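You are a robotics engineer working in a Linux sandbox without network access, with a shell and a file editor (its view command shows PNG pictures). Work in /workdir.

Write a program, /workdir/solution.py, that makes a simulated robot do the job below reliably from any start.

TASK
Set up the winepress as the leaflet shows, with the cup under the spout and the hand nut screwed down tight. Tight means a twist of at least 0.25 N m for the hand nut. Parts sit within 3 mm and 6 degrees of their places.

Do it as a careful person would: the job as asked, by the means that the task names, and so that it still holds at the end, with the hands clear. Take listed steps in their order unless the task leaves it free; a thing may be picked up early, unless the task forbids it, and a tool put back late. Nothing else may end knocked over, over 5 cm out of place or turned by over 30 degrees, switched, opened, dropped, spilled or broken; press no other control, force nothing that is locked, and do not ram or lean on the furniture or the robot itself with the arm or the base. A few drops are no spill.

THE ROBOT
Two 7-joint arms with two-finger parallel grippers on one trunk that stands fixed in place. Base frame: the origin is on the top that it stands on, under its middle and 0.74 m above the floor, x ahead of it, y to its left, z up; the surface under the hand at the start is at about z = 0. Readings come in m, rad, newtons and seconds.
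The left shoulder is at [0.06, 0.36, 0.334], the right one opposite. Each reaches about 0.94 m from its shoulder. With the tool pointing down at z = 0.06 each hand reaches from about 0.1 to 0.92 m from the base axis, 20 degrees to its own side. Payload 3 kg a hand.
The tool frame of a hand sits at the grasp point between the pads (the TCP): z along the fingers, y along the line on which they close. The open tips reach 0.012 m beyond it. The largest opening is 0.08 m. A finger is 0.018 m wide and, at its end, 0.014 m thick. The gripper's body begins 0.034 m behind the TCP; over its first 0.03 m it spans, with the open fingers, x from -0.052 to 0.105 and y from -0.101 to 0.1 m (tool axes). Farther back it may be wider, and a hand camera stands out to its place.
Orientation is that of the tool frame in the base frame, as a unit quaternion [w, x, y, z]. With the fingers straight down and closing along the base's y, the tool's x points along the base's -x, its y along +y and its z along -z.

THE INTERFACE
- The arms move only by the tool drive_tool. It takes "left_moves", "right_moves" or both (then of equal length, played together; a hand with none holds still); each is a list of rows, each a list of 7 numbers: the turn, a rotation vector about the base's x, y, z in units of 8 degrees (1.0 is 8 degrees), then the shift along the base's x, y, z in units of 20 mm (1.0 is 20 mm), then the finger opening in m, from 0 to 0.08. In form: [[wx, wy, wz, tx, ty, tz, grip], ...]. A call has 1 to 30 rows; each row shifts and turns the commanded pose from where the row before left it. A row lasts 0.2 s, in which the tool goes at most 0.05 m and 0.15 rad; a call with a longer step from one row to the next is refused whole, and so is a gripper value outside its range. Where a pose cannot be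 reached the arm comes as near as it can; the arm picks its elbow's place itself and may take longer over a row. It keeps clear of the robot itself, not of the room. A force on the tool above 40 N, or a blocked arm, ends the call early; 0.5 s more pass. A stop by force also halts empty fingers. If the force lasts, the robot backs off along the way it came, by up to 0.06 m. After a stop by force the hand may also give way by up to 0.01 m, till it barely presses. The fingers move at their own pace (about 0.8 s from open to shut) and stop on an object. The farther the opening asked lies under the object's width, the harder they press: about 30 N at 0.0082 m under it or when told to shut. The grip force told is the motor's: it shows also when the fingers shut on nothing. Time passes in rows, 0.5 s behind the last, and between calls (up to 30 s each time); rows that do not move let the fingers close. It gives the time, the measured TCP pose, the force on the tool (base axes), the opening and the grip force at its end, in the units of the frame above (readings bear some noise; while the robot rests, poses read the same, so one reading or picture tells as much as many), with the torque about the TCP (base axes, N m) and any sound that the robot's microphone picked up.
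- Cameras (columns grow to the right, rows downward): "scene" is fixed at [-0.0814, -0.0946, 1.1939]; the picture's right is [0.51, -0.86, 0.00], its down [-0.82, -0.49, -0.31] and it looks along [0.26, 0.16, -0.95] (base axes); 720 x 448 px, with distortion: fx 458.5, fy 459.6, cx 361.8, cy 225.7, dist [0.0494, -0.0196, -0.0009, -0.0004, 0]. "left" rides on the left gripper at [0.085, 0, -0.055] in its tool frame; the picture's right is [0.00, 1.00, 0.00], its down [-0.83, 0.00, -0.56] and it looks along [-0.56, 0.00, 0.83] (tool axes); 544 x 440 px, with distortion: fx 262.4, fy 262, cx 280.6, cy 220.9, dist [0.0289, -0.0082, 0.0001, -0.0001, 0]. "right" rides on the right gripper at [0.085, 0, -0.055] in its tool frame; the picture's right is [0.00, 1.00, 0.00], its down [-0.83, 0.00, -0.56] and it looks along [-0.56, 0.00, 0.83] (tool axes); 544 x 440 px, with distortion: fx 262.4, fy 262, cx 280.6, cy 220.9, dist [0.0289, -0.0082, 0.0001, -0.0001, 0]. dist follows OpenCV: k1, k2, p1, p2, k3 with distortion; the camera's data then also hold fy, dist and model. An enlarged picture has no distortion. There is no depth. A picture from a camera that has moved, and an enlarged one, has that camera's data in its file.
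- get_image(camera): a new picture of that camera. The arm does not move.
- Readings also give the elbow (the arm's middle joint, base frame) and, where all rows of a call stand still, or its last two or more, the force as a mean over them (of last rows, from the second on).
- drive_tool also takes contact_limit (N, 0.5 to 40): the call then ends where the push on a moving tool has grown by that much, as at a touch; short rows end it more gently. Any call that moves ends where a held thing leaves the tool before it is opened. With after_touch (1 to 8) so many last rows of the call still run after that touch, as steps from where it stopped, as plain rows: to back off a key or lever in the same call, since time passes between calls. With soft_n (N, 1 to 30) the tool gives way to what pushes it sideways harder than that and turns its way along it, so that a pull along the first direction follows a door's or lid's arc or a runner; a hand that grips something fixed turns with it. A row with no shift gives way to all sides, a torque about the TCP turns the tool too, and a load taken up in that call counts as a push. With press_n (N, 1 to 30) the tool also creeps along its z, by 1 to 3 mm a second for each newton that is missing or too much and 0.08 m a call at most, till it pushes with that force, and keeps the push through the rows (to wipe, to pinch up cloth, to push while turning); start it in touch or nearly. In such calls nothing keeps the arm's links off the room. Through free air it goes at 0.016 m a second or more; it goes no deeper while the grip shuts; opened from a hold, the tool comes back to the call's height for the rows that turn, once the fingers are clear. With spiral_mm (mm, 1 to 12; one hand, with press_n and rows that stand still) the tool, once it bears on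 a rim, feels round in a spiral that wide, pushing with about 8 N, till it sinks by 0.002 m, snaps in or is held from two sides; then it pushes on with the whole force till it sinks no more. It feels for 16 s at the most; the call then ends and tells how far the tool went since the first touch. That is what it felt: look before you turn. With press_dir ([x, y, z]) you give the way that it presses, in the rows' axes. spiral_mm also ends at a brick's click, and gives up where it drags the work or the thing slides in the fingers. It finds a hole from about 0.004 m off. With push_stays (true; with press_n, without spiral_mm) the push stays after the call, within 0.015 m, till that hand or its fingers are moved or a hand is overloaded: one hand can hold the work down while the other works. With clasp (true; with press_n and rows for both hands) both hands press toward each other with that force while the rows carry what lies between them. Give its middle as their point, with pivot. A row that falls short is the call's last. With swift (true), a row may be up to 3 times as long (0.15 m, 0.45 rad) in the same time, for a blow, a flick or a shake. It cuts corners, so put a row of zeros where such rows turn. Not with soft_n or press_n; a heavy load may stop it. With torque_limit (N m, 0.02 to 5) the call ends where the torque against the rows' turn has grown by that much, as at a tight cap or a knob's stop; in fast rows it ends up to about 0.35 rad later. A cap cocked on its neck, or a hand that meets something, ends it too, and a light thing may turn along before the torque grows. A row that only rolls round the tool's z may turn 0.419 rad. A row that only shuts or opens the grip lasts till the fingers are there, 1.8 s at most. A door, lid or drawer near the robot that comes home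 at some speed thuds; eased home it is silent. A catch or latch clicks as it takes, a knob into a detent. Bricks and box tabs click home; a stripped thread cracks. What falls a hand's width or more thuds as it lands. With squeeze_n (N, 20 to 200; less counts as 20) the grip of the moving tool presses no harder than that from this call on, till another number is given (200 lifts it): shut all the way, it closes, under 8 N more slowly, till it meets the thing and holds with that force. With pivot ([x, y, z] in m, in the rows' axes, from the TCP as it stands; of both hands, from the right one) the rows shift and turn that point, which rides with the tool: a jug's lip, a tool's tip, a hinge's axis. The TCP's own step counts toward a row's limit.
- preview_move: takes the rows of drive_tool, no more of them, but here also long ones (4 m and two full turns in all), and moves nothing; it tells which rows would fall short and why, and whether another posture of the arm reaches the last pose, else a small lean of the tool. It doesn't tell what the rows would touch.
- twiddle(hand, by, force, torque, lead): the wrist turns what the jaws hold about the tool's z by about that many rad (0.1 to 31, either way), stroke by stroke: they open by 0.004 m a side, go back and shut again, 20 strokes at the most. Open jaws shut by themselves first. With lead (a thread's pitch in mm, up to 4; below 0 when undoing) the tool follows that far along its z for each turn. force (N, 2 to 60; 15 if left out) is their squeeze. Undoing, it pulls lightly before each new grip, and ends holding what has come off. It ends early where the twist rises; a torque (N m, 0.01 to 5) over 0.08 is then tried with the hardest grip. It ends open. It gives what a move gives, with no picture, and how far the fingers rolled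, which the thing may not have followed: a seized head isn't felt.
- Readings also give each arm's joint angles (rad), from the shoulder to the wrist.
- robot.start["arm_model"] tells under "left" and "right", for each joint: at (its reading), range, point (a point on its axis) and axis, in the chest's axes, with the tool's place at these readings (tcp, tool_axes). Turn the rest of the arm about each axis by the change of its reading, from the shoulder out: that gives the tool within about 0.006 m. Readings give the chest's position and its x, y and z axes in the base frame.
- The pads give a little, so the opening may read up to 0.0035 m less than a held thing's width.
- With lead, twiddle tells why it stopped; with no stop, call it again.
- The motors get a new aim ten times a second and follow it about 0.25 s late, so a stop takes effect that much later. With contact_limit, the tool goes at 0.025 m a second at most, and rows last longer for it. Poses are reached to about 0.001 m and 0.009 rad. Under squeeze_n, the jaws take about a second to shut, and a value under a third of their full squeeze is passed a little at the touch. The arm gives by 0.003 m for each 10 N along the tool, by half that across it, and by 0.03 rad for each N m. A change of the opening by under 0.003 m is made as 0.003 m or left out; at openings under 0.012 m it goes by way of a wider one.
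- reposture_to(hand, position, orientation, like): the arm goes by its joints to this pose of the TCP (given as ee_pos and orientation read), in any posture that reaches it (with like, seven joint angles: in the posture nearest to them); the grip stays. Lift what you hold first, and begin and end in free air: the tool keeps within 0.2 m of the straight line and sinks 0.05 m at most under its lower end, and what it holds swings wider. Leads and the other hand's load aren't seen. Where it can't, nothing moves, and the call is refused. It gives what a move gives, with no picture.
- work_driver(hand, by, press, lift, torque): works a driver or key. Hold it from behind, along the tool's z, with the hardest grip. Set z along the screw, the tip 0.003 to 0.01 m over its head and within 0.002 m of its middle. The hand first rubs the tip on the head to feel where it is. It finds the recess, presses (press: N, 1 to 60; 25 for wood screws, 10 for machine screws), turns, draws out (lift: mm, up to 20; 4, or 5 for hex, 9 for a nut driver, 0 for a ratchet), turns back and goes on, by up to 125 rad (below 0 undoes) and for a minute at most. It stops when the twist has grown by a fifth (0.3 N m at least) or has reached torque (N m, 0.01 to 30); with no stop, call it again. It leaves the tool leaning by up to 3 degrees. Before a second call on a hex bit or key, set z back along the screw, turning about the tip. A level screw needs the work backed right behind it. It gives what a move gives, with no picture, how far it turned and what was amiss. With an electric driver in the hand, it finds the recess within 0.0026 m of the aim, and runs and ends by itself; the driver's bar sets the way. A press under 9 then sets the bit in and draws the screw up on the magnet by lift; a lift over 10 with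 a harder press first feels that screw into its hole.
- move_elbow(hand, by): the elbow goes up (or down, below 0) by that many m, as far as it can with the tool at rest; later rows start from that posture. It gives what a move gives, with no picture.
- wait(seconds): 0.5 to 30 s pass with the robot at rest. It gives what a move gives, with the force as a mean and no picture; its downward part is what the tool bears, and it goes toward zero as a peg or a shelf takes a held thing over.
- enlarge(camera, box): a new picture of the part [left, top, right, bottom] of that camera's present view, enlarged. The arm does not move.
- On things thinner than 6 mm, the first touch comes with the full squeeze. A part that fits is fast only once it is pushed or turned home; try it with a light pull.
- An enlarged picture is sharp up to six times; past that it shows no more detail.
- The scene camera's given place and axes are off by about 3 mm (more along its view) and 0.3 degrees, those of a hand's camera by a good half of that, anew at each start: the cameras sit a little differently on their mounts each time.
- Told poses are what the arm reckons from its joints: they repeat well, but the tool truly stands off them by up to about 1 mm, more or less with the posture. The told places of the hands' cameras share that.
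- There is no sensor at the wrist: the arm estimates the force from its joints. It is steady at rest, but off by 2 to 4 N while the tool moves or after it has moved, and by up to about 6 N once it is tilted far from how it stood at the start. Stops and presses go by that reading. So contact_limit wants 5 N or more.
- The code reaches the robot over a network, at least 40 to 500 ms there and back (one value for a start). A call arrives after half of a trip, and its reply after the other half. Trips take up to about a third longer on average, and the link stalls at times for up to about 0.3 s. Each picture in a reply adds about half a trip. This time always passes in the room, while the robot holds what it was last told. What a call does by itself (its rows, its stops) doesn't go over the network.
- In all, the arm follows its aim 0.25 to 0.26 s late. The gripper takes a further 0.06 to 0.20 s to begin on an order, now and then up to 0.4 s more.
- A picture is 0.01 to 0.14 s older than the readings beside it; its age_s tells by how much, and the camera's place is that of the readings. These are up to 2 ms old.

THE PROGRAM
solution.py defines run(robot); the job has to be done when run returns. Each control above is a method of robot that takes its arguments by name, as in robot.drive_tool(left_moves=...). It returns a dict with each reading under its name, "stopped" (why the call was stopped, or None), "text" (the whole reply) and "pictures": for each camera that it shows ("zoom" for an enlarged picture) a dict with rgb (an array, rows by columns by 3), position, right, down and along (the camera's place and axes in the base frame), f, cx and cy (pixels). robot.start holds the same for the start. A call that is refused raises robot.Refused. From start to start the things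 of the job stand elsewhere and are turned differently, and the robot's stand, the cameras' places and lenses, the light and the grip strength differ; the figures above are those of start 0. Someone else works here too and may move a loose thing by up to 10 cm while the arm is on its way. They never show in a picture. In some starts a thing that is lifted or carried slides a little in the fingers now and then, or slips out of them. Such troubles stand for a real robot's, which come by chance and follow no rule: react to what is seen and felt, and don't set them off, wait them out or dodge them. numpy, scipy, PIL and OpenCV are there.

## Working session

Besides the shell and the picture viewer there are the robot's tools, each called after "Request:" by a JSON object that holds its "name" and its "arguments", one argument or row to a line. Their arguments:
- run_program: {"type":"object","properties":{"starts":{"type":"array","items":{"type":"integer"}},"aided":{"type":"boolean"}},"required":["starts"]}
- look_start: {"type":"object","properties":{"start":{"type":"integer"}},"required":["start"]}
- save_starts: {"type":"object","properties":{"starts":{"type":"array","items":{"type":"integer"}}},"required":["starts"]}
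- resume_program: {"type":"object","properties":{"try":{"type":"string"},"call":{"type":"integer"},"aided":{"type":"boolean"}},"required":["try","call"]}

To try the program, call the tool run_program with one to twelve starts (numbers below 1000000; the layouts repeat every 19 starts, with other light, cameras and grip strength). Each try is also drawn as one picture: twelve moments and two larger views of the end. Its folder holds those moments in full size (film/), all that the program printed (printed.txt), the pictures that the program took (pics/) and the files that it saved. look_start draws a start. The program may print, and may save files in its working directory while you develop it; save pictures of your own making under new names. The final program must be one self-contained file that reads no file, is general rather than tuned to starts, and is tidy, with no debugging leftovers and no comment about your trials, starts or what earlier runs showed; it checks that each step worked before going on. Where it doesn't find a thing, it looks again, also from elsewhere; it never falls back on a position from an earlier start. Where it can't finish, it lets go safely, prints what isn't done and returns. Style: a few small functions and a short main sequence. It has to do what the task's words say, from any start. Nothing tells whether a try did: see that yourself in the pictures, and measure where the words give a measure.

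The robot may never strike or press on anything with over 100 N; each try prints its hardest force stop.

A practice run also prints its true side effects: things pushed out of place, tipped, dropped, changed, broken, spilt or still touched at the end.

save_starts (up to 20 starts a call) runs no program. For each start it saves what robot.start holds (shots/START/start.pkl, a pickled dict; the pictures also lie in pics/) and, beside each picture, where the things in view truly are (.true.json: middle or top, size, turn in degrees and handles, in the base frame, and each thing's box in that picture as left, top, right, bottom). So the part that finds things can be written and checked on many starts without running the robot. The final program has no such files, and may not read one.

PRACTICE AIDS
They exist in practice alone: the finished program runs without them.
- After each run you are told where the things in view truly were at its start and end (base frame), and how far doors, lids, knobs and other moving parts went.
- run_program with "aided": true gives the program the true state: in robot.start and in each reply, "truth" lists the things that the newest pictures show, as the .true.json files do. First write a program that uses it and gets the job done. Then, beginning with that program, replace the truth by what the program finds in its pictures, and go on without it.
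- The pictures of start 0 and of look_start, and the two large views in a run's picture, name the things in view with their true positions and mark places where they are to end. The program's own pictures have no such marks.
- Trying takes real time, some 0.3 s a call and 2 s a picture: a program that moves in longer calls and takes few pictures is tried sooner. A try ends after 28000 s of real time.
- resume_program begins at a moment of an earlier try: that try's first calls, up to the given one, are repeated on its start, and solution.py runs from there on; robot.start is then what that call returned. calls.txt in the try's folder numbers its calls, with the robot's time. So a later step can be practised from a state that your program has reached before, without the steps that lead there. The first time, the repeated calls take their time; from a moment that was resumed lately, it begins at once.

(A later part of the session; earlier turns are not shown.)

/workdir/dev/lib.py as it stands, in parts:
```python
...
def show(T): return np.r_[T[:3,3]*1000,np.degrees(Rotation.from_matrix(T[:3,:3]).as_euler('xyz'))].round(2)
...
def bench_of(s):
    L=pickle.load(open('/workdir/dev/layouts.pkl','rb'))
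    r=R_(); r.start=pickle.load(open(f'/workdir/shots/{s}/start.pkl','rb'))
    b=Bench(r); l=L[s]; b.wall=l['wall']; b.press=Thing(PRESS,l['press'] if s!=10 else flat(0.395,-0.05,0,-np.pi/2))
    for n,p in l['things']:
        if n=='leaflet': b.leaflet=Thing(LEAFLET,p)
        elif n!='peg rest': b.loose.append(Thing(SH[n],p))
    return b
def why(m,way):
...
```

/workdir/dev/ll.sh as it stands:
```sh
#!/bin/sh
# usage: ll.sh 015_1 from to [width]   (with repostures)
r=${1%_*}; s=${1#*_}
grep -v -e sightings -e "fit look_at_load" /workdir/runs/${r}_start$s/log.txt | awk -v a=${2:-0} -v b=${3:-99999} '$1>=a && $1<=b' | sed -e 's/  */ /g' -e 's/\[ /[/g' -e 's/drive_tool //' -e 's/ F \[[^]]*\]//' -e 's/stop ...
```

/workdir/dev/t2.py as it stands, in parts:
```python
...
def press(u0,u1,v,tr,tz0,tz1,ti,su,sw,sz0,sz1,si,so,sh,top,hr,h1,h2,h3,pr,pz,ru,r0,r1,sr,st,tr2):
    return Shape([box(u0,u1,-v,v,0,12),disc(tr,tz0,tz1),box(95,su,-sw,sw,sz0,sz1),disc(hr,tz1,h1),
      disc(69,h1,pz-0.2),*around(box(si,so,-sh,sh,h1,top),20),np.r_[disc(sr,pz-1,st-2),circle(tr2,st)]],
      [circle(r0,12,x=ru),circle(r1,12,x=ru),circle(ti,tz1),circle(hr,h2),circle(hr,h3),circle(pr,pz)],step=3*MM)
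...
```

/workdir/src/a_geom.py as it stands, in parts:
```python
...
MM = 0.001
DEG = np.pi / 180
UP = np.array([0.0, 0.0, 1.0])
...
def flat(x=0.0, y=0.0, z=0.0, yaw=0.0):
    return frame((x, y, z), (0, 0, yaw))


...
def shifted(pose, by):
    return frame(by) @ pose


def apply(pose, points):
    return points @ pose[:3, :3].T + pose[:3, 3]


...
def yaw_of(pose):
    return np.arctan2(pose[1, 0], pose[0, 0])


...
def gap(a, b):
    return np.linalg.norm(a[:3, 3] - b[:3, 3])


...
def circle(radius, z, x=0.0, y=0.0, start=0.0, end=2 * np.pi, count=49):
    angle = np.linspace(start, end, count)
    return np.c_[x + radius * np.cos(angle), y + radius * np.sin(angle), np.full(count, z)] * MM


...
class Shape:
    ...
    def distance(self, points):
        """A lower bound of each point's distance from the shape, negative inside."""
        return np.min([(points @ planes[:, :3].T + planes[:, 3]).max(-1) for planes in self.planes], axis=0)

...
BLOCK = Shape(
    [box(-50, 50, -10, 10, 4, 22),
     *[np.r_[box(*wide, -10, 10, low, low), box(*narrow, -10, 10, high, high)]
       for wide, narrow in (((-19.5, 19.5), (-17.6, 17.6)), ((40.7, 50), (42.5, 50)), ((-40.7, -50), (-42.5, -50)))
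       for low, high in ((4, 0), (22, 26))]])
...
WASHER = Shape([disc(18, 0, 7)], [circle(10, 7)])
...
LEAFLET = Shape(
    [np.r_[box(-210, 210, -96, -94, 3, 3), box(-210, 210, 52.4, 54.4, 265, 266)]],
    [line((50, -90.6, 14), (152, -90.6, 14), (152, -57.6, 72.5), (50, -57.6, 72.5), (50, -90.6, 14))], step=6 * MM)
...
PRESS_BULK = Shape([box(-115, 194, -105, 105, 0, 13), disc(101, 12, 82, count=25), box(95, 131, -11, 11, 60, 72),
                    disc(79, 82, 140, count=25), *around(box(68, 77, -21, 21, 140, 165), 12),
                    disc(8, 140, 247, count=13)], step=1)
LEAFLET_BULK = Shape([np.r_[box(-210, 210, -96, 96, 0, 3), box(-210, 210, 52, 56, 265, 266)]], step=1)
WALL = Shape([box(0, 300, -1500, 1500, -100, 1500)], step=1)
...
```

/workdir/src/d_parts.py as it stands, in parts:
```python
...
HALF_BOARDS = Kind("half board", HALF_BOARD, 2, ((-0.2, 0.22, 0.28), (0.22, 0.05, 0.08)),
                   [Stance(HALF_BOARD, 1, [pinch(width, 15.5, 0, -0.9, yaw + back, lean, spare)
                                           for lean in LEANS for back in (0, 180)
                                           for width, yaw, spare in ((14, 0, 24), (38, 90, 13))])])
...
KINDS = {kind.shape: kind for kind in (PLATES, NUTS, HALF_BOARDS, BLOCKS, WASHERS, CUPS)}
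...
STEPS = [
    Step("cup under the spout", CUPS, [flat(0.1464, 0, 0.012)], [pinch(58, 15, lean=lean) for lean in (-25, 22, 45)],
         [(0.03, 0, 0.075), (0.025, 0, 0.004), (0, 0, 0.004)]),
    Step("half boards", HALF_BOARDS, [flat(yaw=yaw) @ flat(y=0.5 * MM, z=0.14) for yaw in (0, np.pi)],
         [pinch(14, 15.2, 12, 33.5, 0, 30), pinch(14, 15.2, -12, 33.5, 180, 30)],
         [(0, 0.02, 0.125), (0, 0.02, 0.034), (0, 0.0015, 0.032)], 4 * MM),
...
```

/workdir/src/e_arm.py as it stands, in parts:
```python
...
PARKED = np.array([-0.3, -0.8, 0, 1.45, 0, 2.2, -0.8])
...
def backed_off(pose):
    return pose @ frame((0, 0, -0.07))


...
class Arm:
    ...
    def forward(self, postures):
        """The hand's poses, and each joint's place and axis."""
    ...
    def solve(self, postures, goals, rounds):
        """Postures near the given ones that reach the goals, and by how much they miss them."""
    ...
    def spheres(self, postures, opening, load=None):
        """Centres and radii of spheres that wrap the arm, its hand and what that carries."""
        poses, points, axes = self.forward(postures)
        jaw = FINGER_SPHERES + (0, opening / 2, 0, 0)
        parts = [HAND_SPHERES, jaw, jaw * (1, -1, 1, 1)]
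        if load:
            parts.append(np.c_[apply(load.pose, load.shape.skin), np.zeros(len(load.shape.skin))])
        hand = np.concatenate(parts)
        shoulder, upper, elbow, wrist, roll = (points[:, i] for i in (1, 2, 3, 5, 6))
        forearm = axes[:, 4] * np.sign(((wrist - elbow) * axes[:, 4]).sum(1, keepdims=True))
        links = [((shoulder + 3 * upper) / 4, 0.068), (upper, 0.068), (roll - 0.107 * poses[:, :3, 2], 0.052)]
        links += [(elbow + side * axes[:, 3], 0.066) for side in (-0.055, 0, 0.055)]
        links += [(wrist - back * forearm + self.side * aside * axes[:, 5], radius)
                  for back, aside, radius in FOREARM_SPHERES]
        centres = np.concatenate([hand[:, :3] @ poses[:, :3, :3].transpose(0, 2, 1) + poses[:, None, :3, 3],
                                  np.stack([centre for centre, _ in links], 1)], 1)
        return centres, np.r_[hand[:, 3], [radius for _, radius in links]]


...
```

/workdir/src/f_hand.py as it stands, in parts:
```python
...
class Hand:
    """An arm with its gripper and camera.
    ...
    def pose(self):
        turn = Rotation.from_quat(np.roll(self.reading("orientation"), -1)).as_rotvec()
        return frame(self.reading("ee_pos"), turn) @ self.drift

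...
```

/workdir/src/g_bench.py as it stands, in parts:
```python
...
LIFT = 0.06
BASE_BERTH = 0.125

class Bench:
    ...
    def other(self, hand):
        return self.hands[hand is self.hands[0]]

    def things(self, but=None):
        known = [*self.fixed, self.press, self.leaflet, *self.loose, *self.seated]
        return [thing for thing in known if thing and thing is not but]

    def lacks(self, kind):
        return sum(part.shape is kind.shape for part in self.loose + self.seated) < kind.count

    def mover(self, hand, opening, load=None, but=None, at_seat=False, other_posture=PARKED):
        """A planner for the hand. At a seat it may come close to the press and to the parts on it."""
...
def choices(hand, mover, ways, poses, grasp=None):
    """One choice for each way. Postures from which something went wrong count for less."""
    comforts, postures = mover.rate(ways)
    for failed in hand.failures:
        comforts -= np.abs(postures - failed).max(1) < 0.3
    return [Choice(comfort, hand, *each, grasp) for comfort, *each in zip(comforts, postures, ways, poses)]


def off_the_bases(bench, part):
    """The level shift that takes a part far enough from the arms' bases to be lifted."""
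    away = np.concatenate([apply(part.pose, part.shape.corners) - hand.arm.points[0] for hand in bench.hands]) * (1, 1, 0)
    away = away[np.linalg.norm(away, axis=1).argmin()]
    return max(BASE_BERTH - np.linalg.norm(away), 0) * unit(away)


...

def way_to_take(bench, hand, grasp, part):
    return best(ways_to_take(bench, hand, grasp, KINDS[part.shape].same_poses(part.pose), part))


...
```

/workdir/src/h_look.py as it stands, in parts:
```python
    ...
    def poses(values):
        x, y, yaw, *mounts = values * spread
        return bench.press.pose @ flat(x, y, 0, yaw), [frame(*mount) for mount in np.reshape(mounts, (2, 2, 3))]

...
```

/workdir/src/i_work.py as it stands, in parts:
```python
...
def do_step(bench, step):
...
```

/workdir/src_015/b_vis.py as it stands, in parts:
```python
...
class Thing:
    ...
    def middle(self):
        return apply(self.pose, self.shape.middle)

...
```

```bash
cd /workdir && export OMP_NUM_THREADS=1 OPENBLAS_NUM_THREADS=1; python - <<'EOF'
import re
p='src/e_arm.py'; s=open(p).read()
s=s.replace('''        shoulder, upper, elbow, wrist, roll = (points[:, i] for i in (1, 2, 3, 5, 6))
''','''        upper, elbow, wrist, roll = (points[:, i] for i in (2, 3, 5, 6))
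''')
s=s.replace('''        links = [((shoulder + 3 * upper) / 4, 0.068), (upper, 0.068), (roll - 0.107 * poses[:, :3, 2], 0.052)]
''','''        links = [(upper, 0.068), (roll - 0.107 * poses[:, :3, 2], 0.052)]
''')
open(p,'w').write(s)
EOF
cat > dev/mock.py <<'EOF'
exec(open('/workdir/dev/lib.py').read())
import io,contextlib
LOG=[]; VERB=False
def _set(h,q):
    T=h.arm.forward(q[None])[0][0]
    h.readings.update({f'{h.name}_joint angles':q,f'{h.name}_ee_pos':T[:3,3],f'{h.name}_orientation':np.roll(Rotation.from_matrix(T[:3,:3]).as_quat(),1),'stopped':None})
def _call(self,control,**a):
    self.calls=getattr(self,'calls',0)+1
    if control=='reposture_to':
        q=np.array(a['like']); self.travelled=getattr(self,'travelled',0)+gap(self.pose,self.arm.forward(q[None])[0][0]); _set(self,q)
    elif control=='drive_tool':
        q=self.posture; T=self.pose
        for r in a[self.name+'_moves']:
            T=T.copy(); T[:3,:3]=Rotation.from_rotvec(np.array(r[:3])*8*DEG).as_matrix()@T[:3,:3]; T[:3,3]+=np.array(r[3:6])*0.02
            q=self.arm.solve(q[None],T[None],3)[0][0]
        _set(self,q); self.readings[self.name+'_grip_width']=r[6] or self.expected
    elif control=='twiddle': return 'rose to the torque'
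Hand.call=_call
Hand.picture=lambda self,thing=None: None
def locate(p,part,*a): return Thing(part.shape,part.pose,1.0)
def look_at_load(b,h): pass
def look_at_press(b,h): return b.press.pose
def check_seat(b,h,w): b.seated.append(Thing(w.shape,b.press.pose@w.pose))
def survey(b,k): pass
_pick,_set_down,_place=pick,set_down,place
def pick(b,c,part):
    if c: c.hand.expected=c.grasp.width
    LOG.append(f'{KINDS[part.shape].name[:2]}{c.hand.name[0].upper() if c else "?"}{c.comfort:.1f}'); return _pick(b,c,part)
def set_down(b,h,*a):
    LOG.append('down'); return _set_down(b,h,*a)
def place(b,c,*a):
    LOG.append(f'>{c.comfort:.1f}'); return _place(b,c,*a)
def free(b,t):
    o=[Thing(WALL,b.wall),Thing(LEAFLET_BULK,b.leaflet.pose),Thing(PRESS_BULK,b.press.pose),*b.fixed,*b.loose]
    pts=apply(t.pose,t.shape.edges[::4,0])
    return min(x.distance(pts).min() for x in o)>0.012
def scenario(s,seed):
    b=bench_of(s); rng=np.random.default_rng(seed*100+s)
    for h in b.hands: _set(h,PARKED.copy())
    if not b.leaflet: b.leaflet=Thing(LEAFLET,b.wall@flat(-0.14,b.press.pose[1,3]+0.33,0,-np.pi/2))
    for k in KINDS.values():
        while b.lacks(k):
            t=Thing(k.shape,flat(rng.uniform(0.15,0.6),rng.uniform(-0.5,0.5),0,rng.uniform(0,7)))
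            if free(b,t): b.loose.append(t)
    if seed:
        for p in [b.loose[i] for i in rng.permutation(len(b.loose))[:3]]:
            if p.shape is WASHER: continue
            b.loose.remove(p); k=KINDS[p.shape]
            for _ in range(100):
                a=rng.uniform(0,7); st=k.stances[-1] if p.shape is BLOCK and rng.random()<0.7 else k.stances[rng.integers(len(k.stances))] if TOPPLE else k.stances[0]
                t=Thing(p.shape,flat(*(p.middle[:2]+rng.uniform(0.03,0.1)*np.array([np.cos(a),np.sin(a)])),0,yaw_of(p.pose)+rng.normal()*0.6)@st.pose)
                if free(b,t): break
            else: t=p
            b.loose.append(t)
    return b
TOPPLE=False
def play(s,seed):
    b=scenario(s,seed); LOG.clear(); t0=time.process_time(); out=io.StringIO(); res='ok'
    with contextlib.redirect_stdout(out):
        try:
            for step in STEPS: do_step(b,step)
        except Stuck as e: res='FAIL %s %s'%(e,[(show(p.pose)[[0,1,3,4,5]].round().tolist()) for p in b.loose if p.shape is step.kind.shape])
    from collections import Counter
    msgs=Counter(out.getvalue().split('\n')[:-1])
    print(s,seed,res,dict(msgs) or '','downs',LOG.count('down'),'calls',sum(getattr(h,'calls',0) for h in b.hands),'t%.0f'%(time.process_time()-t0),' '.join(LOG[:60]) if VERB else '',flush=True)
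    return b
if __name__=='__main__' and len(sys.argv)>2:
    VERB='v' in sys.argv; TOPPLE='t' in sys.argv
    for seed in eval(sys.argv[2]):
        for s in eval(sys.argv[1]): play(s,seed)
EOF
(python dev/mock.py "range(0,10)" [0] v > my/m0.txt 2>&1 &  python dev/mock.py "range(10,19)" [0] v > my/m1.txt 2>&1; wait); cat my/m0.txt my/m1.txt | cut -c1-420
```

```text
0 0 ok  downs 0 calls 163 t17 cuL1.9 >2.0 haR1.9 >1.2 haL1.8 >1.2 blL2.0 >1.4 blL1.9 >1.4 blL1.9 >1.9 blR1.6 >1.8 prL1.9 >1.3 waL2.0 >2.0 haR2.0 >2.0
1 0 ok  downs 0 calls 166 t18 cuL1.9 >2.0 haR1.7 >1.2 haR1.2 >1.0 blL2.0 >1.4 blR2.0 >1.4 blR1.8 >1.9 blR2.0 >1.6 prL2.0 >1.2 waL1.9 >2.0 haR1.7 >2.0
2 0 ok  downs 0 calls 161 t18 cuL1.9 >1.6 haL1.9 >1.2 haR1.9 >1.2 blR2.0 >1.4 blL2.0 >1.4 blL2.0 >1.8 blR1.4 >1.6 prR2.0 >1.2 waL2.0 >2.0 haL2.0 >2.0
3 0 ok  downs 1 calls 177 t21 cuL1.6 >1.7 haL1.9 >1.2 haR2.0 down haR1.9 >0.8 blR2.0 >1.2 blL1.7 >1.4 blL2.0 >1.9 blL1.7 >1.8 prR2.0 >1.3 waL2.0 >2.0 haR2.0 >2.0
4 0 ok  downs 1 calls 173 t20 cuL1.9 >2.0 haL2.0 >1.2 haL1.7 >1.2 blR2.0 >1.4 blR2.0 >1.4 blR2.0 >1.9 blL1.9 >1.9 prR2.0 >1.2 waL2.0 >2.0 haL1.5 down haL2.0 >2.0
5 0 ok {'lower blocks: no free route for the left arm': 1} downs 0 calls 161 t19 cuL2.0 >1.5 haL2.0 >1.2 haL2.0 >1.2 blR2.0 >1.4 blL1.8 blL1.9 >1.3 blL1.7 >1.9 blL1.2 >1.9 prL2.0 >1.2 waL2.0 >2.0 haL2.0 >2.0
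6 0 ok  downs 1 calls 180 t22 cuL1.9 >2.0 haL1.0 >1.2 haR2.0 down haR1.9 >1.0 blL2.0 >1.4 blL2.0 >1.4 blR1.9 >1.8 blL1.5 >1.6 prL1.9 >1.3 waL2.0 >2.0 haL2.0 >2.0
7 0 ok  downs 1 calls 177 t22 cuL1.9 >1.9 haL1.8 >1.2 haR2.0 down haR1.8 >1.2 blR2.0 >1.4 blL2.0 >1.4 blR2.0 >1.9 blL1.9 >1.9 prR2.0 >1.2 waL2.0 >2.0 haL2.0 >2.0
8 0 ok  downs 1 calls 176 t24 cuL1.9 >2.0 haL2.0 >1.2 haR2.0 down haL1.9 >1.2 blL2.0 >1.4 blL2.0 >1.4 blL2.0 >1.9 blL1.9 >1.8 prL1.9 >1.3 waL1.9 >2.0 haR1.9 >2.0
9 0 ok  downs 0 calls 154 t17 cuL1.8 >1.8 haR1.9 >1.2 haL1.8 >1.2 blR2.0 >1.4 blL2.0 >1.4 blL2.0 >1.9 blL2.0 >1.8 prL2.0 >1.2 waL2.0 >2.0 haL2.0 >2.0
10 0 ok  downs 0 calls 156 t17 cuR1.0 >1.8 haR2.0 >1.2 haR1.9 >1.2 blR2.0 >1.4 blR2.0 >1.2 blL1.4 >1.9 blL1.4 >1.9 prR2.0 >1.2 waR2.0 >2.0 haR2.0 >2.0
11 0 ok  downs 0 calls 159 t17 cuR1.9 >1.6 haR2.0 >1.2 haR1.8 >0.9 blR2.0 >1.2 blL1.7 >1.4 blL1.6 >1.9 blL1.9 >1.6 prR1.9 >1.3 waR2.0 >2.0 haL2.0 >2.0
12 0 FAIL half boards: too many tries [[185.0, 307.0, 0.0, 0.0, 173.0]] {'half boards: out of reach': 22} downs 0 calls 31 t77 cuL2.0 >1.9 haL1.7 >1.2 ha?-inf ha?-inf ha?-inf ha?-inf ha?-inf ha?-inf ha?-inf ha?-inf ha?-inf ha?-inf ha?-inf ha?-inf ha?-inf ha?-inf ha?-inf ha?-inf ha?-inf ha?-inf ha?-inf ha?-inf ha?-inf ha?-inf
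13 0 ok  downs 1 calls 182 t22 cuL2.0 >1.9 haL1.4 >1.2 haR2.0 down haR2.0 >1.2 blR2.0 >1.4 blL2.0 >1.4 blR2.0 >1.9 blR1.0 >1.9 prL2.0 >1.2 waL1.9 >2.0 haR2.0 >2.0
14 0 ok  downs 0 calls 160 t16 cuL1.9 >2.0 haL2.0 >1.2 haL1.1 >0.9 blL2.0 >1.4 blR2.0 >1.4 blL1.9 >1.8 blL2.0 >1.9 prR1.2 >1.2 waL1.8 >2.0 haR2.0 >2.0
15 0 ok  downs 0 calls 156 t18 cuR1.9 >1.9 haR1.9 >1.2 haR1.9 >1.2 blL2.0 >1.4 blR2.0 >1.4 blR2.0 >1.6 blL1.3 >1.8 prL2.0 >1.3 waL2.0 >2.0 haR2.0 >2.0
16 0 ok  downs 1 calls 179 t23 cuR2.0 >1.8 haR1.4 >1.2 haR2.0 down haR1.9 >1.0 blL2.0 >1.4 blL2.0 >1.4 blL2.0 >1.9 blL2.0 >1.8 prL2.0 >1.2 waL2.0 >2.0 haL2.0 >2.0
17 0 ok  downs 0 calls 156 t17 cuL1.9 >2.0 haR1.9 >1.2 haL1.8 >1.2 blL2.0 >1.4 blL2.0 >1.4 blL2.0 >1.9 blL2.0 >1.9 prL1.9 >1.2 waL2.0 >2.0 haR1.8 >2.0
18 0 ok  downs 0 calls 157 t17 cuR2.0 >1.8 haR1.9 >1.2 haR1.2 >1.2 blR2.0 >1.4 blR2.0 >1.4 blL1.9 >1.9 blR1.9 >1.6 prR2.0 >1.2 waR2.0 >2.0 haR2.0 >2.0
```

```bash
cd /workdir && export OMP_NUM_THREADS=1 OPENBLAS_NUM_THREADS=1; cat > dev/x.py <<'EOF'
exec(open('dev/lib.py').read())
b=bench_of(12)
part=b.loose[0]; print(show(part.pose), off_the_bases(b,part))
for h in b.hands:
  for g in STEPS[1].grasps+HALF_BOARDS.stances[0].grasps:
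    aside=off_the_bases(b,part); at=part.pose@g.pose
    way=[backed_off(at),at,shifted(at,aside+8*MM*UP),shifted(at,aside+LIFT*UP)]
    print(h.name[0],show(g.pose)[3:],why(b.mover(h,g.gape,but=part),way))
EOF
python dev/x.py | cut -c1-200
```

```text
[185.2  307.24   0.     0.     0.   173.  ] [ 0.0385 -0.0307 -0.    ]
l [180. -30. 180.] noIK | noIK | noIK
l [180. -30.  -0.] miss23 q4:0.00 PRESS_BULK:-23@23 | miss38 q4:0.00 PRESS_BULK:-23@23 | miss20 q4:0.00 PRESS_BULK:-23@23
l [180.   0. 180.] noIK | noIK | noIK
l [180.   0. -90.] noIK | noIK | noIK
l [180.   0.  -0.] noIK | noIK | noIK
l [180.   0.  90.] noIK | noIK | noIK
l [180. -22. 180.] noIK | noIK | noIK
l [-180.  -22.  -90.] noIK | noIK | noIK
l [180. -22.  -0.] noIK | noIK | noIK
l [180. -22.  90.] noIK | noIK | noIK
l [180. -10. 180.] noIK | noIK | noIK
l [180. -10. -90.] noIK | noIK | noIK
l [180. -10.  -0.] noIK | noIK | noIK
l [180. -10.  90.] noIK | noIK | noIK
l [180. -33. 180.] noIK | noIK | noIK
l [-180.  -33.  -90.] noIK | noIK | noIK
l [180. -33.  -0.] miss21 q4:0.00 PRESS_BULK:-27@23 | miss36 q4:0.00 PRESS_BULK:-27@23 | miss13 q4:0.00 PRESS_BULK:-27@23
l [180. -33.  90.] noIK | noIK | noIK
l [180. -45. 180.] noIK | noIK | noIK
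l [-180.  -45.  -90.] miss0 q4:0.06 ARM_BASE:-26@44 | miss0 q4:0.09 ARM_BASE:-31@44 | miss0 q4:0.02 PRESS_BULK:-23@16
l [180. -45.  -0.] miss0 q4:0.11 PRESS_BULK:-52@23 | miss0 q4:0.10 PRESS_BULK:-52@23 | miss0 q4:0.14 PRESS_BULK:-52@23
l [180. -45.  90.] noIK | noIK | noIK
l [180. -60. 180.] noIK | noIK | noIK
l [-180.  -60.  -90.] miss0 q4:0.22 PRESS_BULK:-26@17 | miss0 q4:0.25 PRESS_BULK:-26@17 | miss0 q4:0.18 PRESS_BULK:-26@17
l [180. -60.  -0.] miss0 q4:0.29 PRESS_BULK:-66@23 | miss0 q4:0.29 PRESS_BULK:-66@23 | miss0 q4:0.32 PRESS_BULK:-66@23
l [180. -60.  90.] miss83 q4:0.00 ARM_BASE:-47@16 | noIK | noIK
l [180.  12. 180.] noIK | noIK | noIK
l [-180.   12.  -90.] noIK | noIK | noIK
l [180.  12.  -0.] noIK | noIK | noIK
l [180.  12.  90.] noIK | noIK | noIK
l [180.  25. 180.] noIK | noIK | noIK
l [180.  25. -90.] noIK | noIK | noIK
l [180.  25.  -0.] noIK | noIK | noIK
l [180.  25.  90.] noIK | noIK | noIK
r [180. -30. 180.] miss0 q2:0.94 ARM_BASE:-70@25 | miss0 q2:0.82 ARM_BASE:-70@25 | miss0 q1:0.54 ARM_BASE:-70@25
r [180. -30.  -0.] miss0 q2:0.91 PRESS_BULK:-23@23 | miss0 q7:0.66 PRESS_BULK:-23@23 | miss0 q2:0.79 PRESS_BULK:-23@23
r [180.   0. 180.] miss0 q2:0.98 ARM_BASE:-29@44 | miss0 q2:0.81 PRESS_BULK:-13@20 | miss0 q1:0.81 ARM_BASE:-72@44
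r [180.   0. -90.] miss0 q7:0.37 ARM_BASE:-30@0 | miss0 q7:0.81 ARM_BASE:-30@0 | miss0 q7:0.25 ARM_BASE:-38@44
r [180.   0.  -0.] miss0 q7:0.57 ARM_BASE:-31@20 | miss0 q7:0.33 ARM_BASE:-31@20 | miss0 q1:0.81 ARM_BASE:-72@44
r [180.   0.  90.] miss0 q2:0.98 ARM_BASE:-29@44 | miss0 q2:0.81 ARM_BASE:-28@16 | miss0 q1:0.81 ARM_BASE:-72@44
r [180. -22. 180.] miss0 q2:0.96 ARM_BASE:-66@35 | miss0 q2:0.84 ARM_BASE:-66@35 | miss0 q1:0.62 ARM_BASE:-66@35
r [-180.  -22.  -90.] miss0 q7:0.33 PRESS_BULK:-17@16 | miss0 q6:0.67 PRESS_BULK:-17@16 | miss0 q7:0.33 PRESS_BULK:-17@16
r [180. -22.  -0.] miss0 q2:0.95 ARM_BASE:-18@44 | miss0 q7:0.51 PRESS_BULK:-11@23 | miss0 q2:0.82 ARM_BASE:-34@43
r [180. -22.  90.] miss0 q2:0.79 ARM_BASE:-68@44 | miss0 q2:0.63 ARM_BASE:-43@44 | miss0 q2:0.63 ARM_BASE:-90@43
r [180. -10. 180.] miss0 q2:0.98 ARM_BASE:-31@35 | miss0 q2:0.83 ARM_BASE:-31@35 | miss0 q1:0.72 ARM_BASE:-58@44
r [180. -10. -90.] miss0 q7:0.33 ARM_BASE:-21@0 | miss0 q2:0.88 ARM_BASE:-21@0 | miss0 q7:0.28 ARM_BASE:-21@0
r [180. -10.  -0.] miss0 q7:0.81 ARM_BASE:-47@44 | miss0 q7:0.36 ARM_BASE:-19@20 | miss0 q2:0.82 ARM_BASE:-62@44
r [180. -10.  90.] miss0 q2:0.91 ARM_BASE:-74@44 | miss0 q2:0.74 ARM_BASE:-44@44 | miss0 q2:0.74 ARM_BASE:-94@44
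r [180. -33. 180.] miss0 q2:0.93 ARM_BASE:-68@25 | miss0 q2:0.82 ARM_BASE:-68@25 | miss0 q1:0.54 ARM_BASE:-68@25
r [-180.  -33.  -90.] miss0 q6:0.24 PRESS_BULK:-20@16 | miss0 q6:0.44 PRESS_BULK:-25@44 | noIK
r [180. -33.  -0.] miss0 q2:0.91 PRESS_BULK:-27@23 | miss0 q2:0.66 PRESS_BULK:-27@23 | miss0 q2:0.79 PRESS_BULK:-27@23
r [180. -33.  90.] noIK | noIK | noIK
r [180. -45. 180.] miss0 q2:0.88 ARM_BASE:-62@25 | miss0 q2:0.78 ARM_BASE:-62@25 | miss0 q1:0.47 POLE:-69@39
r [-180.  -45.  -90.] noIK | miss0 q5:0.24 PRESS_BULK:-27@45 | noIK
r [180. -45.  -0.] miss0 q2:0.84 PRESS_BULK:-52@23 | miss0 q2:0.57 PRESS_BULK:-52@23 | miss0 q2:0.74 PRESS_BULK:-52@23
r [180. -45.  90.] noIK | noIK | noIK
r [180. -60. 180.] miss0 q2:0.78 ARM_BASE:-76@25 | miss0 q2:0.70 ARM_BASE:-76@25 | miss0 q1:0.43 ARM_BASE:-76@25
r [-180.  -60.  -90.] noIK | noIK | noIK
r [180. -60.  -0.] miss0 q2:0.73 PRESS_BULK:-66@23 | miss0 q2:0.44 PRESS_BULK:-66@23 | miss0 q2:0.65 PRESS_BULK:-66@23
r [180. -60.  90.] noIK | noIK | noIK
r [180.  12. 180.] miss0 q2:0.97 ARM_BASE:-45@44 | miss0 q2:0.78 PRESS_BULK:-26@20 | miss0 q2:0.82 ARM_BASE:-53@44
r [-180.   12.  -90.] miss0 q7:0.39 ARM_BASE:-73@44 | miss0 q2:0.73 ARM_BASE:-44@44 | miss0 q7:0.25 ARM_BASE:-81@44
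r [180.  12.  -0.] miss0 q7:0.38 ARM_BASE:-41@20 | miss0 q7:0.28 ARM_BASE:-41@20 | miss0 q1:0.70 ARM_BASE:-55@44
r [180.  12.  90.] miss0 q6:0.80 ARM_BASE:-18@16 | miss0 q2:0.89 ARM_BASE:-18@16 | miss0 q1:0.81 ARM_BASE:-42@44
r [180.  25. 180.] miss0 q2:0.94 PRESS_BULK:-32@20 | miss0 q2:0.71 PRESS_BULK:-32@20 | miss0 q2:0.81 PRESS_BULK:-32@20
r [180.  25. -90.] miss0 q7:0.40 ARM_BASE:-66@44 | miss0 q2:0.60 ARM_BASE:-44@44 | miss0 q7:0.24 ARM_BASE:-82@43
r [180.  25.  -0.] miss0 q7:0.35 ARM_BASE:-60@35 | miss0 q7:0.20 ARM_BASE:-60@35 | miss0 q7:0.54 POLE:-73@39
r [180.  25.  90.] miss0 q6:0.45 PRESS_BULK:-20@0 | miss0 q6:0.57 PRESS_BULK:-20@0 | miss0 q6:0.69 ARM_BASE:-37@44
```

```bash
cd /workdir && ls shots/12/pics; for f in runs/015_start*/log.txt; do grep -H "stopped.*short" $f | head -3 | cut -c1-150; done; python -c "
from PIL import Image
im=Image.open('shots/12/pics/000_scene.png'); print(im.size); im.resize((1440,896),Image.LANCZOS).save('my/m.png')"
```

```text
000_left.json
000_left.png
000_left.true.json
000_right.json
000_right.png
000_right.true.json
000_scene.json
000_scene.png
000_scene.true.json
runs/015_start2/log.txt: 529  854.4     ! pick the right hand stopped 40 mm short
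runs/015_start2/log.txt: 529  854.4    ! fetch the right hand stopped 40 mm short
runs/015_start6/log.txt: 135  233.8     ! pick the right hand stopped 18 mm short
runs/015_start6/log.txt: 135  233.8    ! fetch the right hand stopped 18 mm short
(720, 448)
```

View /workdir/my/m.png

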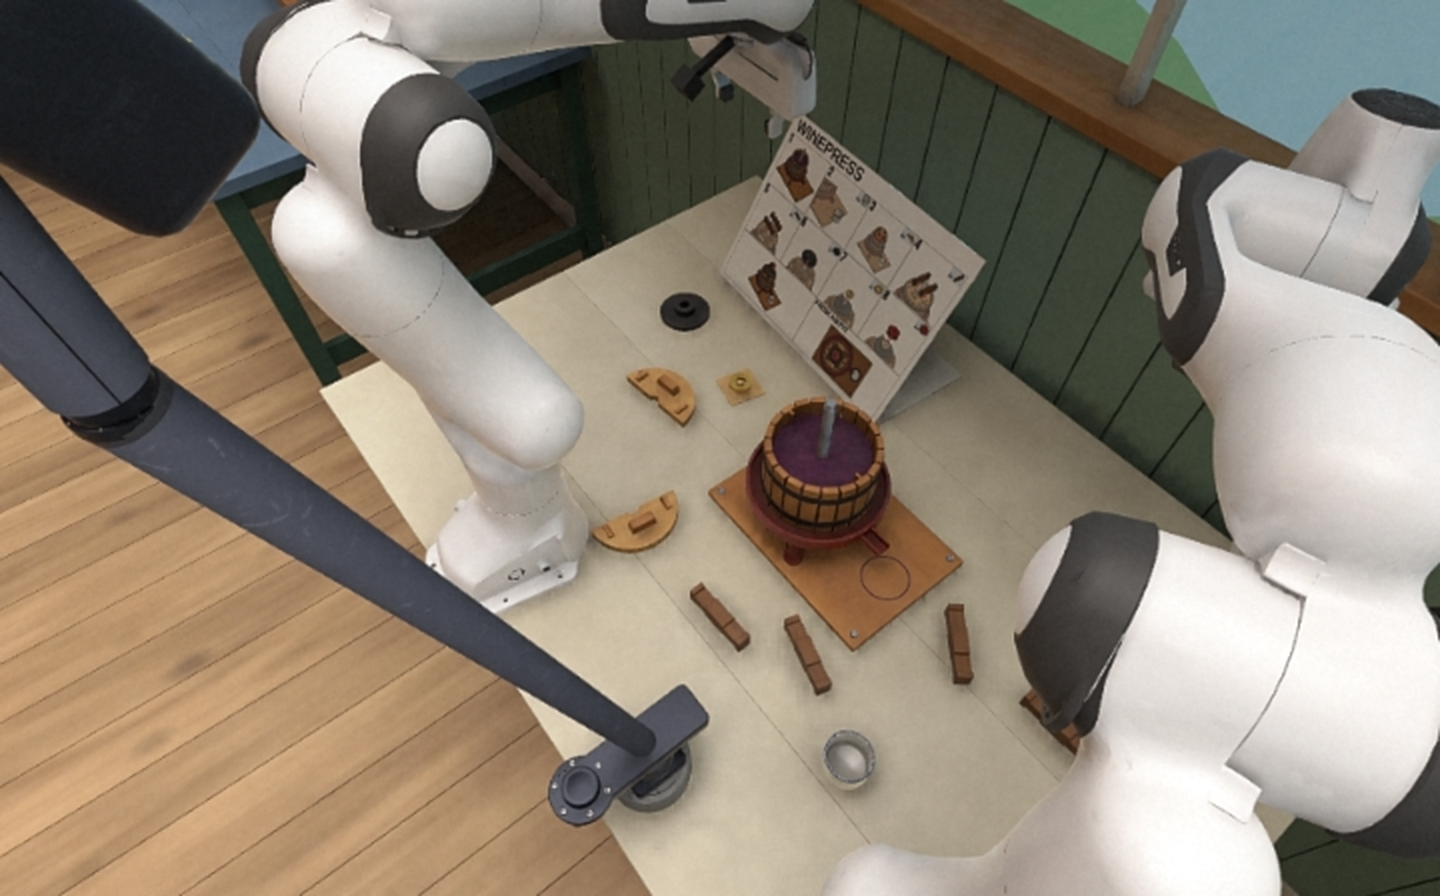

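```bash
cd /workdir && dev/ll.sh 015_2 522 535 330; echo; dev/ll.sh 015_6 126 142 330; grep -n "^ *13[3-5] " runs/015_start6/log.txt | cut -c150-600
```

```text
522 843.8 fit pick BLOCK 0.94 [191.1 -348. -0.2 -0. -0. -29.2] moved [-0.3 -0.1 -0.1] truth-est [-0.1 -0. 0.2] yaw 151.0 tilt 0
523 845.6 . r 2x[-15.91 8.48 -18.77] g44 [244.1 -377.5 57.4 -179.9 -44.8 150.8] w44.3 q [-0.11 0.15 -0.12 2.85 0.26 0.92 0.03] 
524 848.0 . r 3x[-28.08 15.61 -31.69] g44 [215.8 -362.5 25.3 179.5 -45.2 151.2] w44.3 q [-0.11 0.26 -0.07 2.9 0.36 0.78 -0.04] 
525 849.6 . r 1x[0 0 0] g0 [215. -362.1 25.3 179.6 -45.2 151.3] w19.2 q [-0.11 0.26 -0.07 2.91 0.36 0.78 -0.04] 
526 851.2 . r 4x[1.02 0.21 60.41] g0 [215.9 -362.2 39.1 -179.9 -45.1 150.7] w19.4 q [-0.1 0.19 -0.08 2.92 0.34 0.82 -0.01] STOP touch
527 852.2 . r 3x[0.11 0.31 46.61] g0 [215.7 -362.2 41.2 -179.9 -45.1 150.5] w19.4 q [-0.1 0.18 -0.08 2.93 0.33 0.83 -0. ] STOP touch
528 853.2 . r 3x[0.31 0.31 44.51] g0 [215.9 -362.3 43.7 -179.8 -45. 150.7] w19.4 q [-0.1 0.17 -0.08 2.93 0.33 0.83 0. ] STOP touch
529 854.4 . r 3x[0.12 0.41 42.01] g0 [215.3 -362.6 46.2 -179.8 -44.7 150.5] w19.4 q [-0.1 0.15 -0.09 2.94 0.32 0.84 0.01] STOP touch
529 854.4 ! pick the right hand stopped 40 mm short
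529 854.4 ! fetch the right hand stopped 40 mm short
529 854.4 > recover
530 855.4 . r 2x[0.72 0.71 39.51] g0 [215.1 -361.6 48.3 -179.9 -45. 150.5] w19.4 q [-0.1 0.14 -0.09 2.94 0.32 0.85 0.01] STOP touch
531 856.5 . r 2x[0.92 -0.29 37.41] g0 [215.3 -362.1 50.4 -179.9 -45. 150.5] w19.4 q [-0.1 0.13 -0.09 2.94 0.31 0.85 0.01] STOP touch
532 857.4 . r 2x[0.72 0.21 35.31] g0 [215.5 -362.1 52.3 -179.9 -45. 150.5] w19.4 q [-0.1 0.13 -0.09 2.94 0.31 0.86 0.02] STOP touch
533 858.4 . r 2x[0.52 0.21 33.41] g0 [215.3 -362.1 53. -179.9 -45. 150.5] w19.4 q [-0.1 0.12 -0.09 2.94 0.31 0.86 0.02] STOP touch
534 858.4 load [-8.6 -0.2 39.3 -179.2 58.8 -179.2] truth-est [-0.7 0.4 1.2] yaw 150.0 tilt 14
534 858.4 > place upper blocks right 1.64
535 862.0 . r reposture_to [459.7 -388. 409.8 170.8 -14.5 170.6] w19.4 q [-0.06 -0.34 -0.08 2.2 0.14 1.53 0.03] 

126 219.1 . r reposture_to [245.1 303.5 78.5 -180. -44.8 -163.5] w51.1 q [0.81 1.28 0.68 0.9 -0.04 1.58 0.94] 
128 220.3 fit pick HALF_BOARD 0.72 [160.8 278.2 -0.3 0. -0. -73.3] moved [0.1 0.8 -0.2] truth-est [1.1 -0.1 0.3] yaw -73.0 tilt 0
129 222.8 . r 2x[-18.27 -5.85 -17.5 ] g51 [227.3 297.7 61.5 -179.6 -45.3 -163.6] w51.1 q [0.79 1.26 0.68 1.01 -0.04 1.5 0.94] 
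130 225.4 . r 3x[-31.04 -8.89 -31.93] g51 [196.4 288.7 29.8 -179.9 -44.9 -163.4] w51.1 q [0.78 1.24 0.68 1.17 -0.04 1.36 0.94] 
131 227.1 . r 1x[0 0 0] g0 [196.4 288.7 29.7 -179.9 -44.9 -163.4] w37.4 q [0.78 1.24 0.68 1.17 -0.04 1.36 0.94] 
132 229.2 . r 3x[-0.14 0.11 59.87] g0 [195.7 288.8 51.4 -179.6 -44.9 -163.9] w37.4 q [0.77 1.2 0.68 1.2 -0.02 1.38 0.96] STOP touch
133 230.5 . r 2x[0.56 0.01 38.17] g0 [195.5 289.1 54. 179.6 -45.2 -163.3] w37.4 q [0.76 1.19 0.69 1.2 -0.02 1.38 0.95] STOP touch
134 232.1 . r 2x[0.76 -0.29 35.56] g0 [196.3 287.8 61.2 -179.6 -45.1 -163.6] w37.4 q [0.76 1.18 0.68 1.21 -0.01 1.39 0.96] STOP touch
135 233.8 . r 2x[-0.04 1.01 28.37] g0 [196.1 286. 72. -179.1 -44.8 -163.6] w37.4 q [0.76 1.15 0.69 1.22 -0.01 1.4 0.96] STOP touch
135 233.8 ! pick the right hand stopped 18 mm short
135 233.8 ! fetch the right hand stopped 18 mm short
135 233.8 > recover
136 235.3 . r 1x[0.16 2.81 17.57] g0 [196.1 289. 89.1 -179.8 -45.1 -163.6] w37.4 q [0.75 1.13 0.7 1.23 0.01 1.41 0.97] 
137 235.3 load [-19.1 -0.8 47.5 -100.6 0. -89.9] truth-est [2. 0. -1.8] yaw -76.0 tilt 38
137 235.3 > set_down right
137 235.3 ! set_down no room to put the half board down
137 235.3 > recover
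138 235.3 load [-19.6 -1.1 47.6 -100.2 -0. -89.8] truth-est [1.7 0.2 -1.5] yaw -76.0 tilt 38
138 235.3 > set_down right
138 235.3 ! set_down no room to put the half board down
138 235.3 > recover
139 235.3 load [-19.8 -1.1 47.6 -100. -0.1 -89.6] truth-est [1.7 0.3 -1.5] yaw -76.0 tilt 38
139 235.3 > set_down right
139 235.3 ! set_down no room to put the half board down
139 235.3 > recover
140 235.3 load [-20.1 -1.2 47.6 -99.8 -0.2 -89.5] truth-est [1.6 0.5 -1.3] yaw -76.0 tilt 38
140 235.3 > set_down right
140 235.3 ! set_down no room to put the half board down
140 235.3 > recover
141 235.3 load [-20.4 -1.2 47.6 -99.6 -0.4 -89.3] truth-est [1.5 0.5 -1.2] yaw -76.0 tilt 38
141 235.3 > set_down right
141 235.3 ! set_down no room to put the half board down
141 235.3 > recover
142 235.3 load [-20.8 -1.3 47.7 -99.3 -0.5 -89.1] truth-est [1.3 0.6 -0.9] yaw -76.0 tilt 38
142 235.3 > set_down right
142 235.3 ! set_down no room to put the half board down
142 235.3 > recover
  1.2  -0.02  1.38  0.95] STOP stopped in row 1 (right hand): the force on the tool changed by as much as was asked; the  stops so far: 1, the hardest at 43 N
  1.21 -0.01  1.39  0.96] STOP stopped in row 1 (right hand): the force on the tool changed by as much as was asked; the  stops so far: 1, the hardest at 43 N
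  1.22 -0.01  1.4   0.96] STOP stopped in row 2 (right hand): the force on the tool changed by as much as was asked; the  stops so far: 1, the hardest at 43 N
```

```bash
cd /workdir && grep -h -B2 REFUSED runs/01[56]_start*/log.txt | grep -v slipped | sed -e 's/  */ /g' | cut -c1-330 | head -40
```

```text
 354 499.3 . r reposture_to [ 539.5 -26.8 605.5 -165.2 -4.8 -98.8] w73.9 F [ 0.1 -2.7 0.8] q [ 0.19 0.1 0.55 1.29 -0.31 1.66 -0.73] 
 355 502.3 . r reposture_to [229.7 419.4 330.2 180. 25.1 -53.6] w73.9 F [-0.7 0.3 -0.1] q [ 0.68 0.99 1.1 1.13 -0.58 1.1 -0.66] 
 355 502.3 REFUSED reposture_to reposture_to was refused: it found no way there; nothing moved
--
 424 615.4 . r reposture_to [ 540.1 -28.3 605.7 -165. -4.4 -99. ] w73.9 F [ 0. -2.2 1.3] q [ 0.19 0.09 0.55 1.3 -0.3 1.65 -0.73] 
 425 617.6 . r reposture_to [ 227.6 418.6 330. -179.8 24.7 -53.5] w73.9 F [0.7 0.4 0.2] q [ 0.68 0.98 1.1 1.14 -0.58 1.1 -0.65] 
 425 617.6 REFUSED reposture_to reposture_to was refused: it found no way there; nothing moved
--
 459 672.2 . l reposture_to [194.7 401.9 795.9 168. 11.5 150.2] w73.7 F [-0.6 -0.5 -0.9] q [-0.32 -0.8 0. 1.45 0.01 2.2 -0.81] 
 460 675.6 . r reposture_to [ 626.6 -42. 518.8 -164.9 -5.8 -100.4] w73.9 F [-0.1 0.4 0.5] q [ 0.2 0.25 0.47 1.33 -0.38 1.48 -0.74] 
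 460 675.6 REFUSED reposture_to reposture_to was refused: it found no way there; nothing moved
--
 127 225.7 . r drive_tool [ -2.6 -23. -38.4] g38 [ 183.5 50.8 30.3 -179.9 -29.9 -96.6] w37.7 F [ 0. -0.1 0.2] q [ 1.24 0.5 0.06 2.23 -0.13 0.94 -0.05] 
 128 226.9 . r drive_tool [0. 0. 0.] g0 [184. 50.2 30.3 179.8 -30.3 -96.5] w13.4 F [ 0.5 -0.1 -0.4] q [ 1.24 0.51 0.06 2.22 -0.13 0.95 -0.05] 
--
 144 258.8 . l drive_tool [ -2.4 22.2 -38.8] g38 [ 171.8 41.1 30. -180. -30. 97.6] w38.9 F [-2.2 0.2 1.1] q [ 1.19 0.35 0.06 2.54 -0.16 0.78 -0.04] 
 145 260.1 . l drive_tool [0. 0. 0.] g0 [ 171.5 41.2 30. -179.8 -30. 97.5] w13.4 F [-1.5 0.6 1. ] q [ 1.19 0.35 0.06 2.54 -0.15 0.78 -0.04] 
--
 306 527.2 . l drive_tool [ 0.1 -0.9 -45.2] g60 [ 520.7 163.9 20.4 -179.9 -0. 152.2] w60.4 F [ 0.9 1.2 -0.7] q [ 0.39 0.5 0.01 2.35 -0. 0.29 -0.08] 
 307 529.1 . l drive_tool [0. 0. 0.] g0 [520.6 164. 20.4 180. -0.1 152.2] w35.5 F [ 0.7 0.7 -0.7] q [ 0.4 0.5 0. 2.35 -0. 0.29 -0.08] 
--
 214 378.4 . r drive_tool [ 0.1 -0.2 -45.5] g44 [ 643.8 -286.4 28.2 179.5 -0.1 162.6] w43.7 F [-0.3 -0.5 -1.5] q [ 0.13 0.63 -0. 2.04 0.02 0.47 0.41] 
 215 380.3 . r drive_tool [0. 0. 0.] g0 [ 643.6 -286.4 28.2 179.9 -0.6 162.6] w19.4 F [-0.3 -0.5 -1.7] q [ 0.13 0.63 -0. 2.04 0.02 0.48 0.42] 
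--
 228 409.5 . r drive_tool [ -0.1 0.4 -45.5] g44 [ 644.7 -286.4 29.2 179.8 -0.4 162.5] w43.3 F [-1.1 -0.9 -1.4] q [0.13 0.63 0. 2.04 0.01 0.48 0.42] 
 229 410.8 . r drive_tool [0. 0. 0.] g0 [ 644.8 -286.4 29.3 179.8 -0.4 162.4] w19.4 F [-1.4 -0.8 -0.4] q [0.13 0.63 0. 2.04 0.02 0.48 0.42] 
```

```bash
cd /workdir && export OMP_NUM_THREADS=1 OPENBLAS_NUM_THREADS=1; python - <<'EOF'
p='src/g_bench.py'; s=open(p).read()
a=s.index('def off_the_bases'); b=s.index('def way_to_take')
s=s[:a]+'''def lifts_for(bench, part):
    """Ways to lift a part, as offsets; one that lies close to an arm's base is first drawn away from it."""
    skin, others = apply(part.pose, part.shape.skin), bench.things(but=part)

    def berth(shift):
        return min(np.linalg.norm((skin + shift - hand.arm.points[0])[:, :2], axis=1).min() for hand in bench.hands)

    if berth(0) > BASE_BERTH:
        return [[LIFT * UP]]
    rays = ([circle(radius, 8, count=13)[i] for radius in range(10, 80, 10)] for i in range(12))
    shifts = (next(shift for shift in ray if berth(shift) > BASE_BERTH)
              for ray in rays if berth(ray[0]) > berth(0) and berth(ray[-1]) > BASE_BERTH)
    return [[shift, shift + LIFT * UP] for shift in shifts
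            if min(other.distance(skin + shift).min() for other in others) > 4 * MM]


def ways_to_take(bench, hand, grasp, poses, part=None):
    poses, lifts = zip(*product(poses, part and lifts_for(bench, part) or [[LIFT * UP]]))
    ways = [[backed_off(at), at, *(shifted(at, offset) for offset in lift)] for at, lift in zip(poses @ grasp.pose, lifts)]
    return choices(hand, bench.mover(hand, grasp.gape, but=part), ways, poses, grasp)


'''+s[b:]
s=s.replace('BASE_BERTH = 0.125','BASE_BERTH = 0.112').replace('zip(poses @ grasp.pose, lifts)','zip(np.array(poses) @ grasp.pose, lifts)')
open(p,'w').write(s)
EOF
python dev/mock.py "[12,16,6,2,11]" [0] v | cut -c1-300
```

```text
12 0 ok  downs 1 calls 175 t20 cuL2.0 >1.9 haL1.7 >1.2 haR1.0 down haR1.9 >1.2 blL2.0 >1.4 blL2.0 >1.4 blL1.6 >1.9 blL1.6 >1.8 prL2.0 >1.3 waL1.9 >2.0 haR1.8 >2.0
16 0 ok  downs 1 calls 179 t23 cuR2.0 >1.8 haR1.4 >1.2 haR2.0 down haR1.9 >1.0 blL2.0 >1.4 blL2.0 >1.4 blL2.0 >1.9 blL2.0 >1.8 prL2.0 >1.2 waL2.0 >2.0 haL2.0 >2.0
6 0 ok  downs 1 calls 180 t23 cuL1.9 >2.0 haL1.0 >1.2 haR2.0 down haR1.9 >1.0 blL2.0 >1.4 blL2.0 >1.4 blR1.9 >1.8 blL1.5 >1.6 prL1.9 >1.3 waL2.0 >2.0 haL2.0 >2.0
2 0 ok  downs 0 calls 161 t19 cuL1.9 >1.6 haL1.9 >1.2 haR1.9 >1.2 blR2.0 >1.4 blL2.0 >1.4 blL2.0 >1.8 blR1.4 >1.6 prR2.0 >1.2 waL2.0 >2.0 haL2.0 >2.0
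11 0 ok  downs 0 calls 158 t17 cuR1.9 >1.6 haR2.0 >1.2 haR1.8 >0.9 blR2.0 >1.2 blL1.7 >1.4 blL1.6 >1.9 blL1.9 >1.6 prR1.9 >1.3 waR2.0 >2.0 haL2.0 >2.0
```

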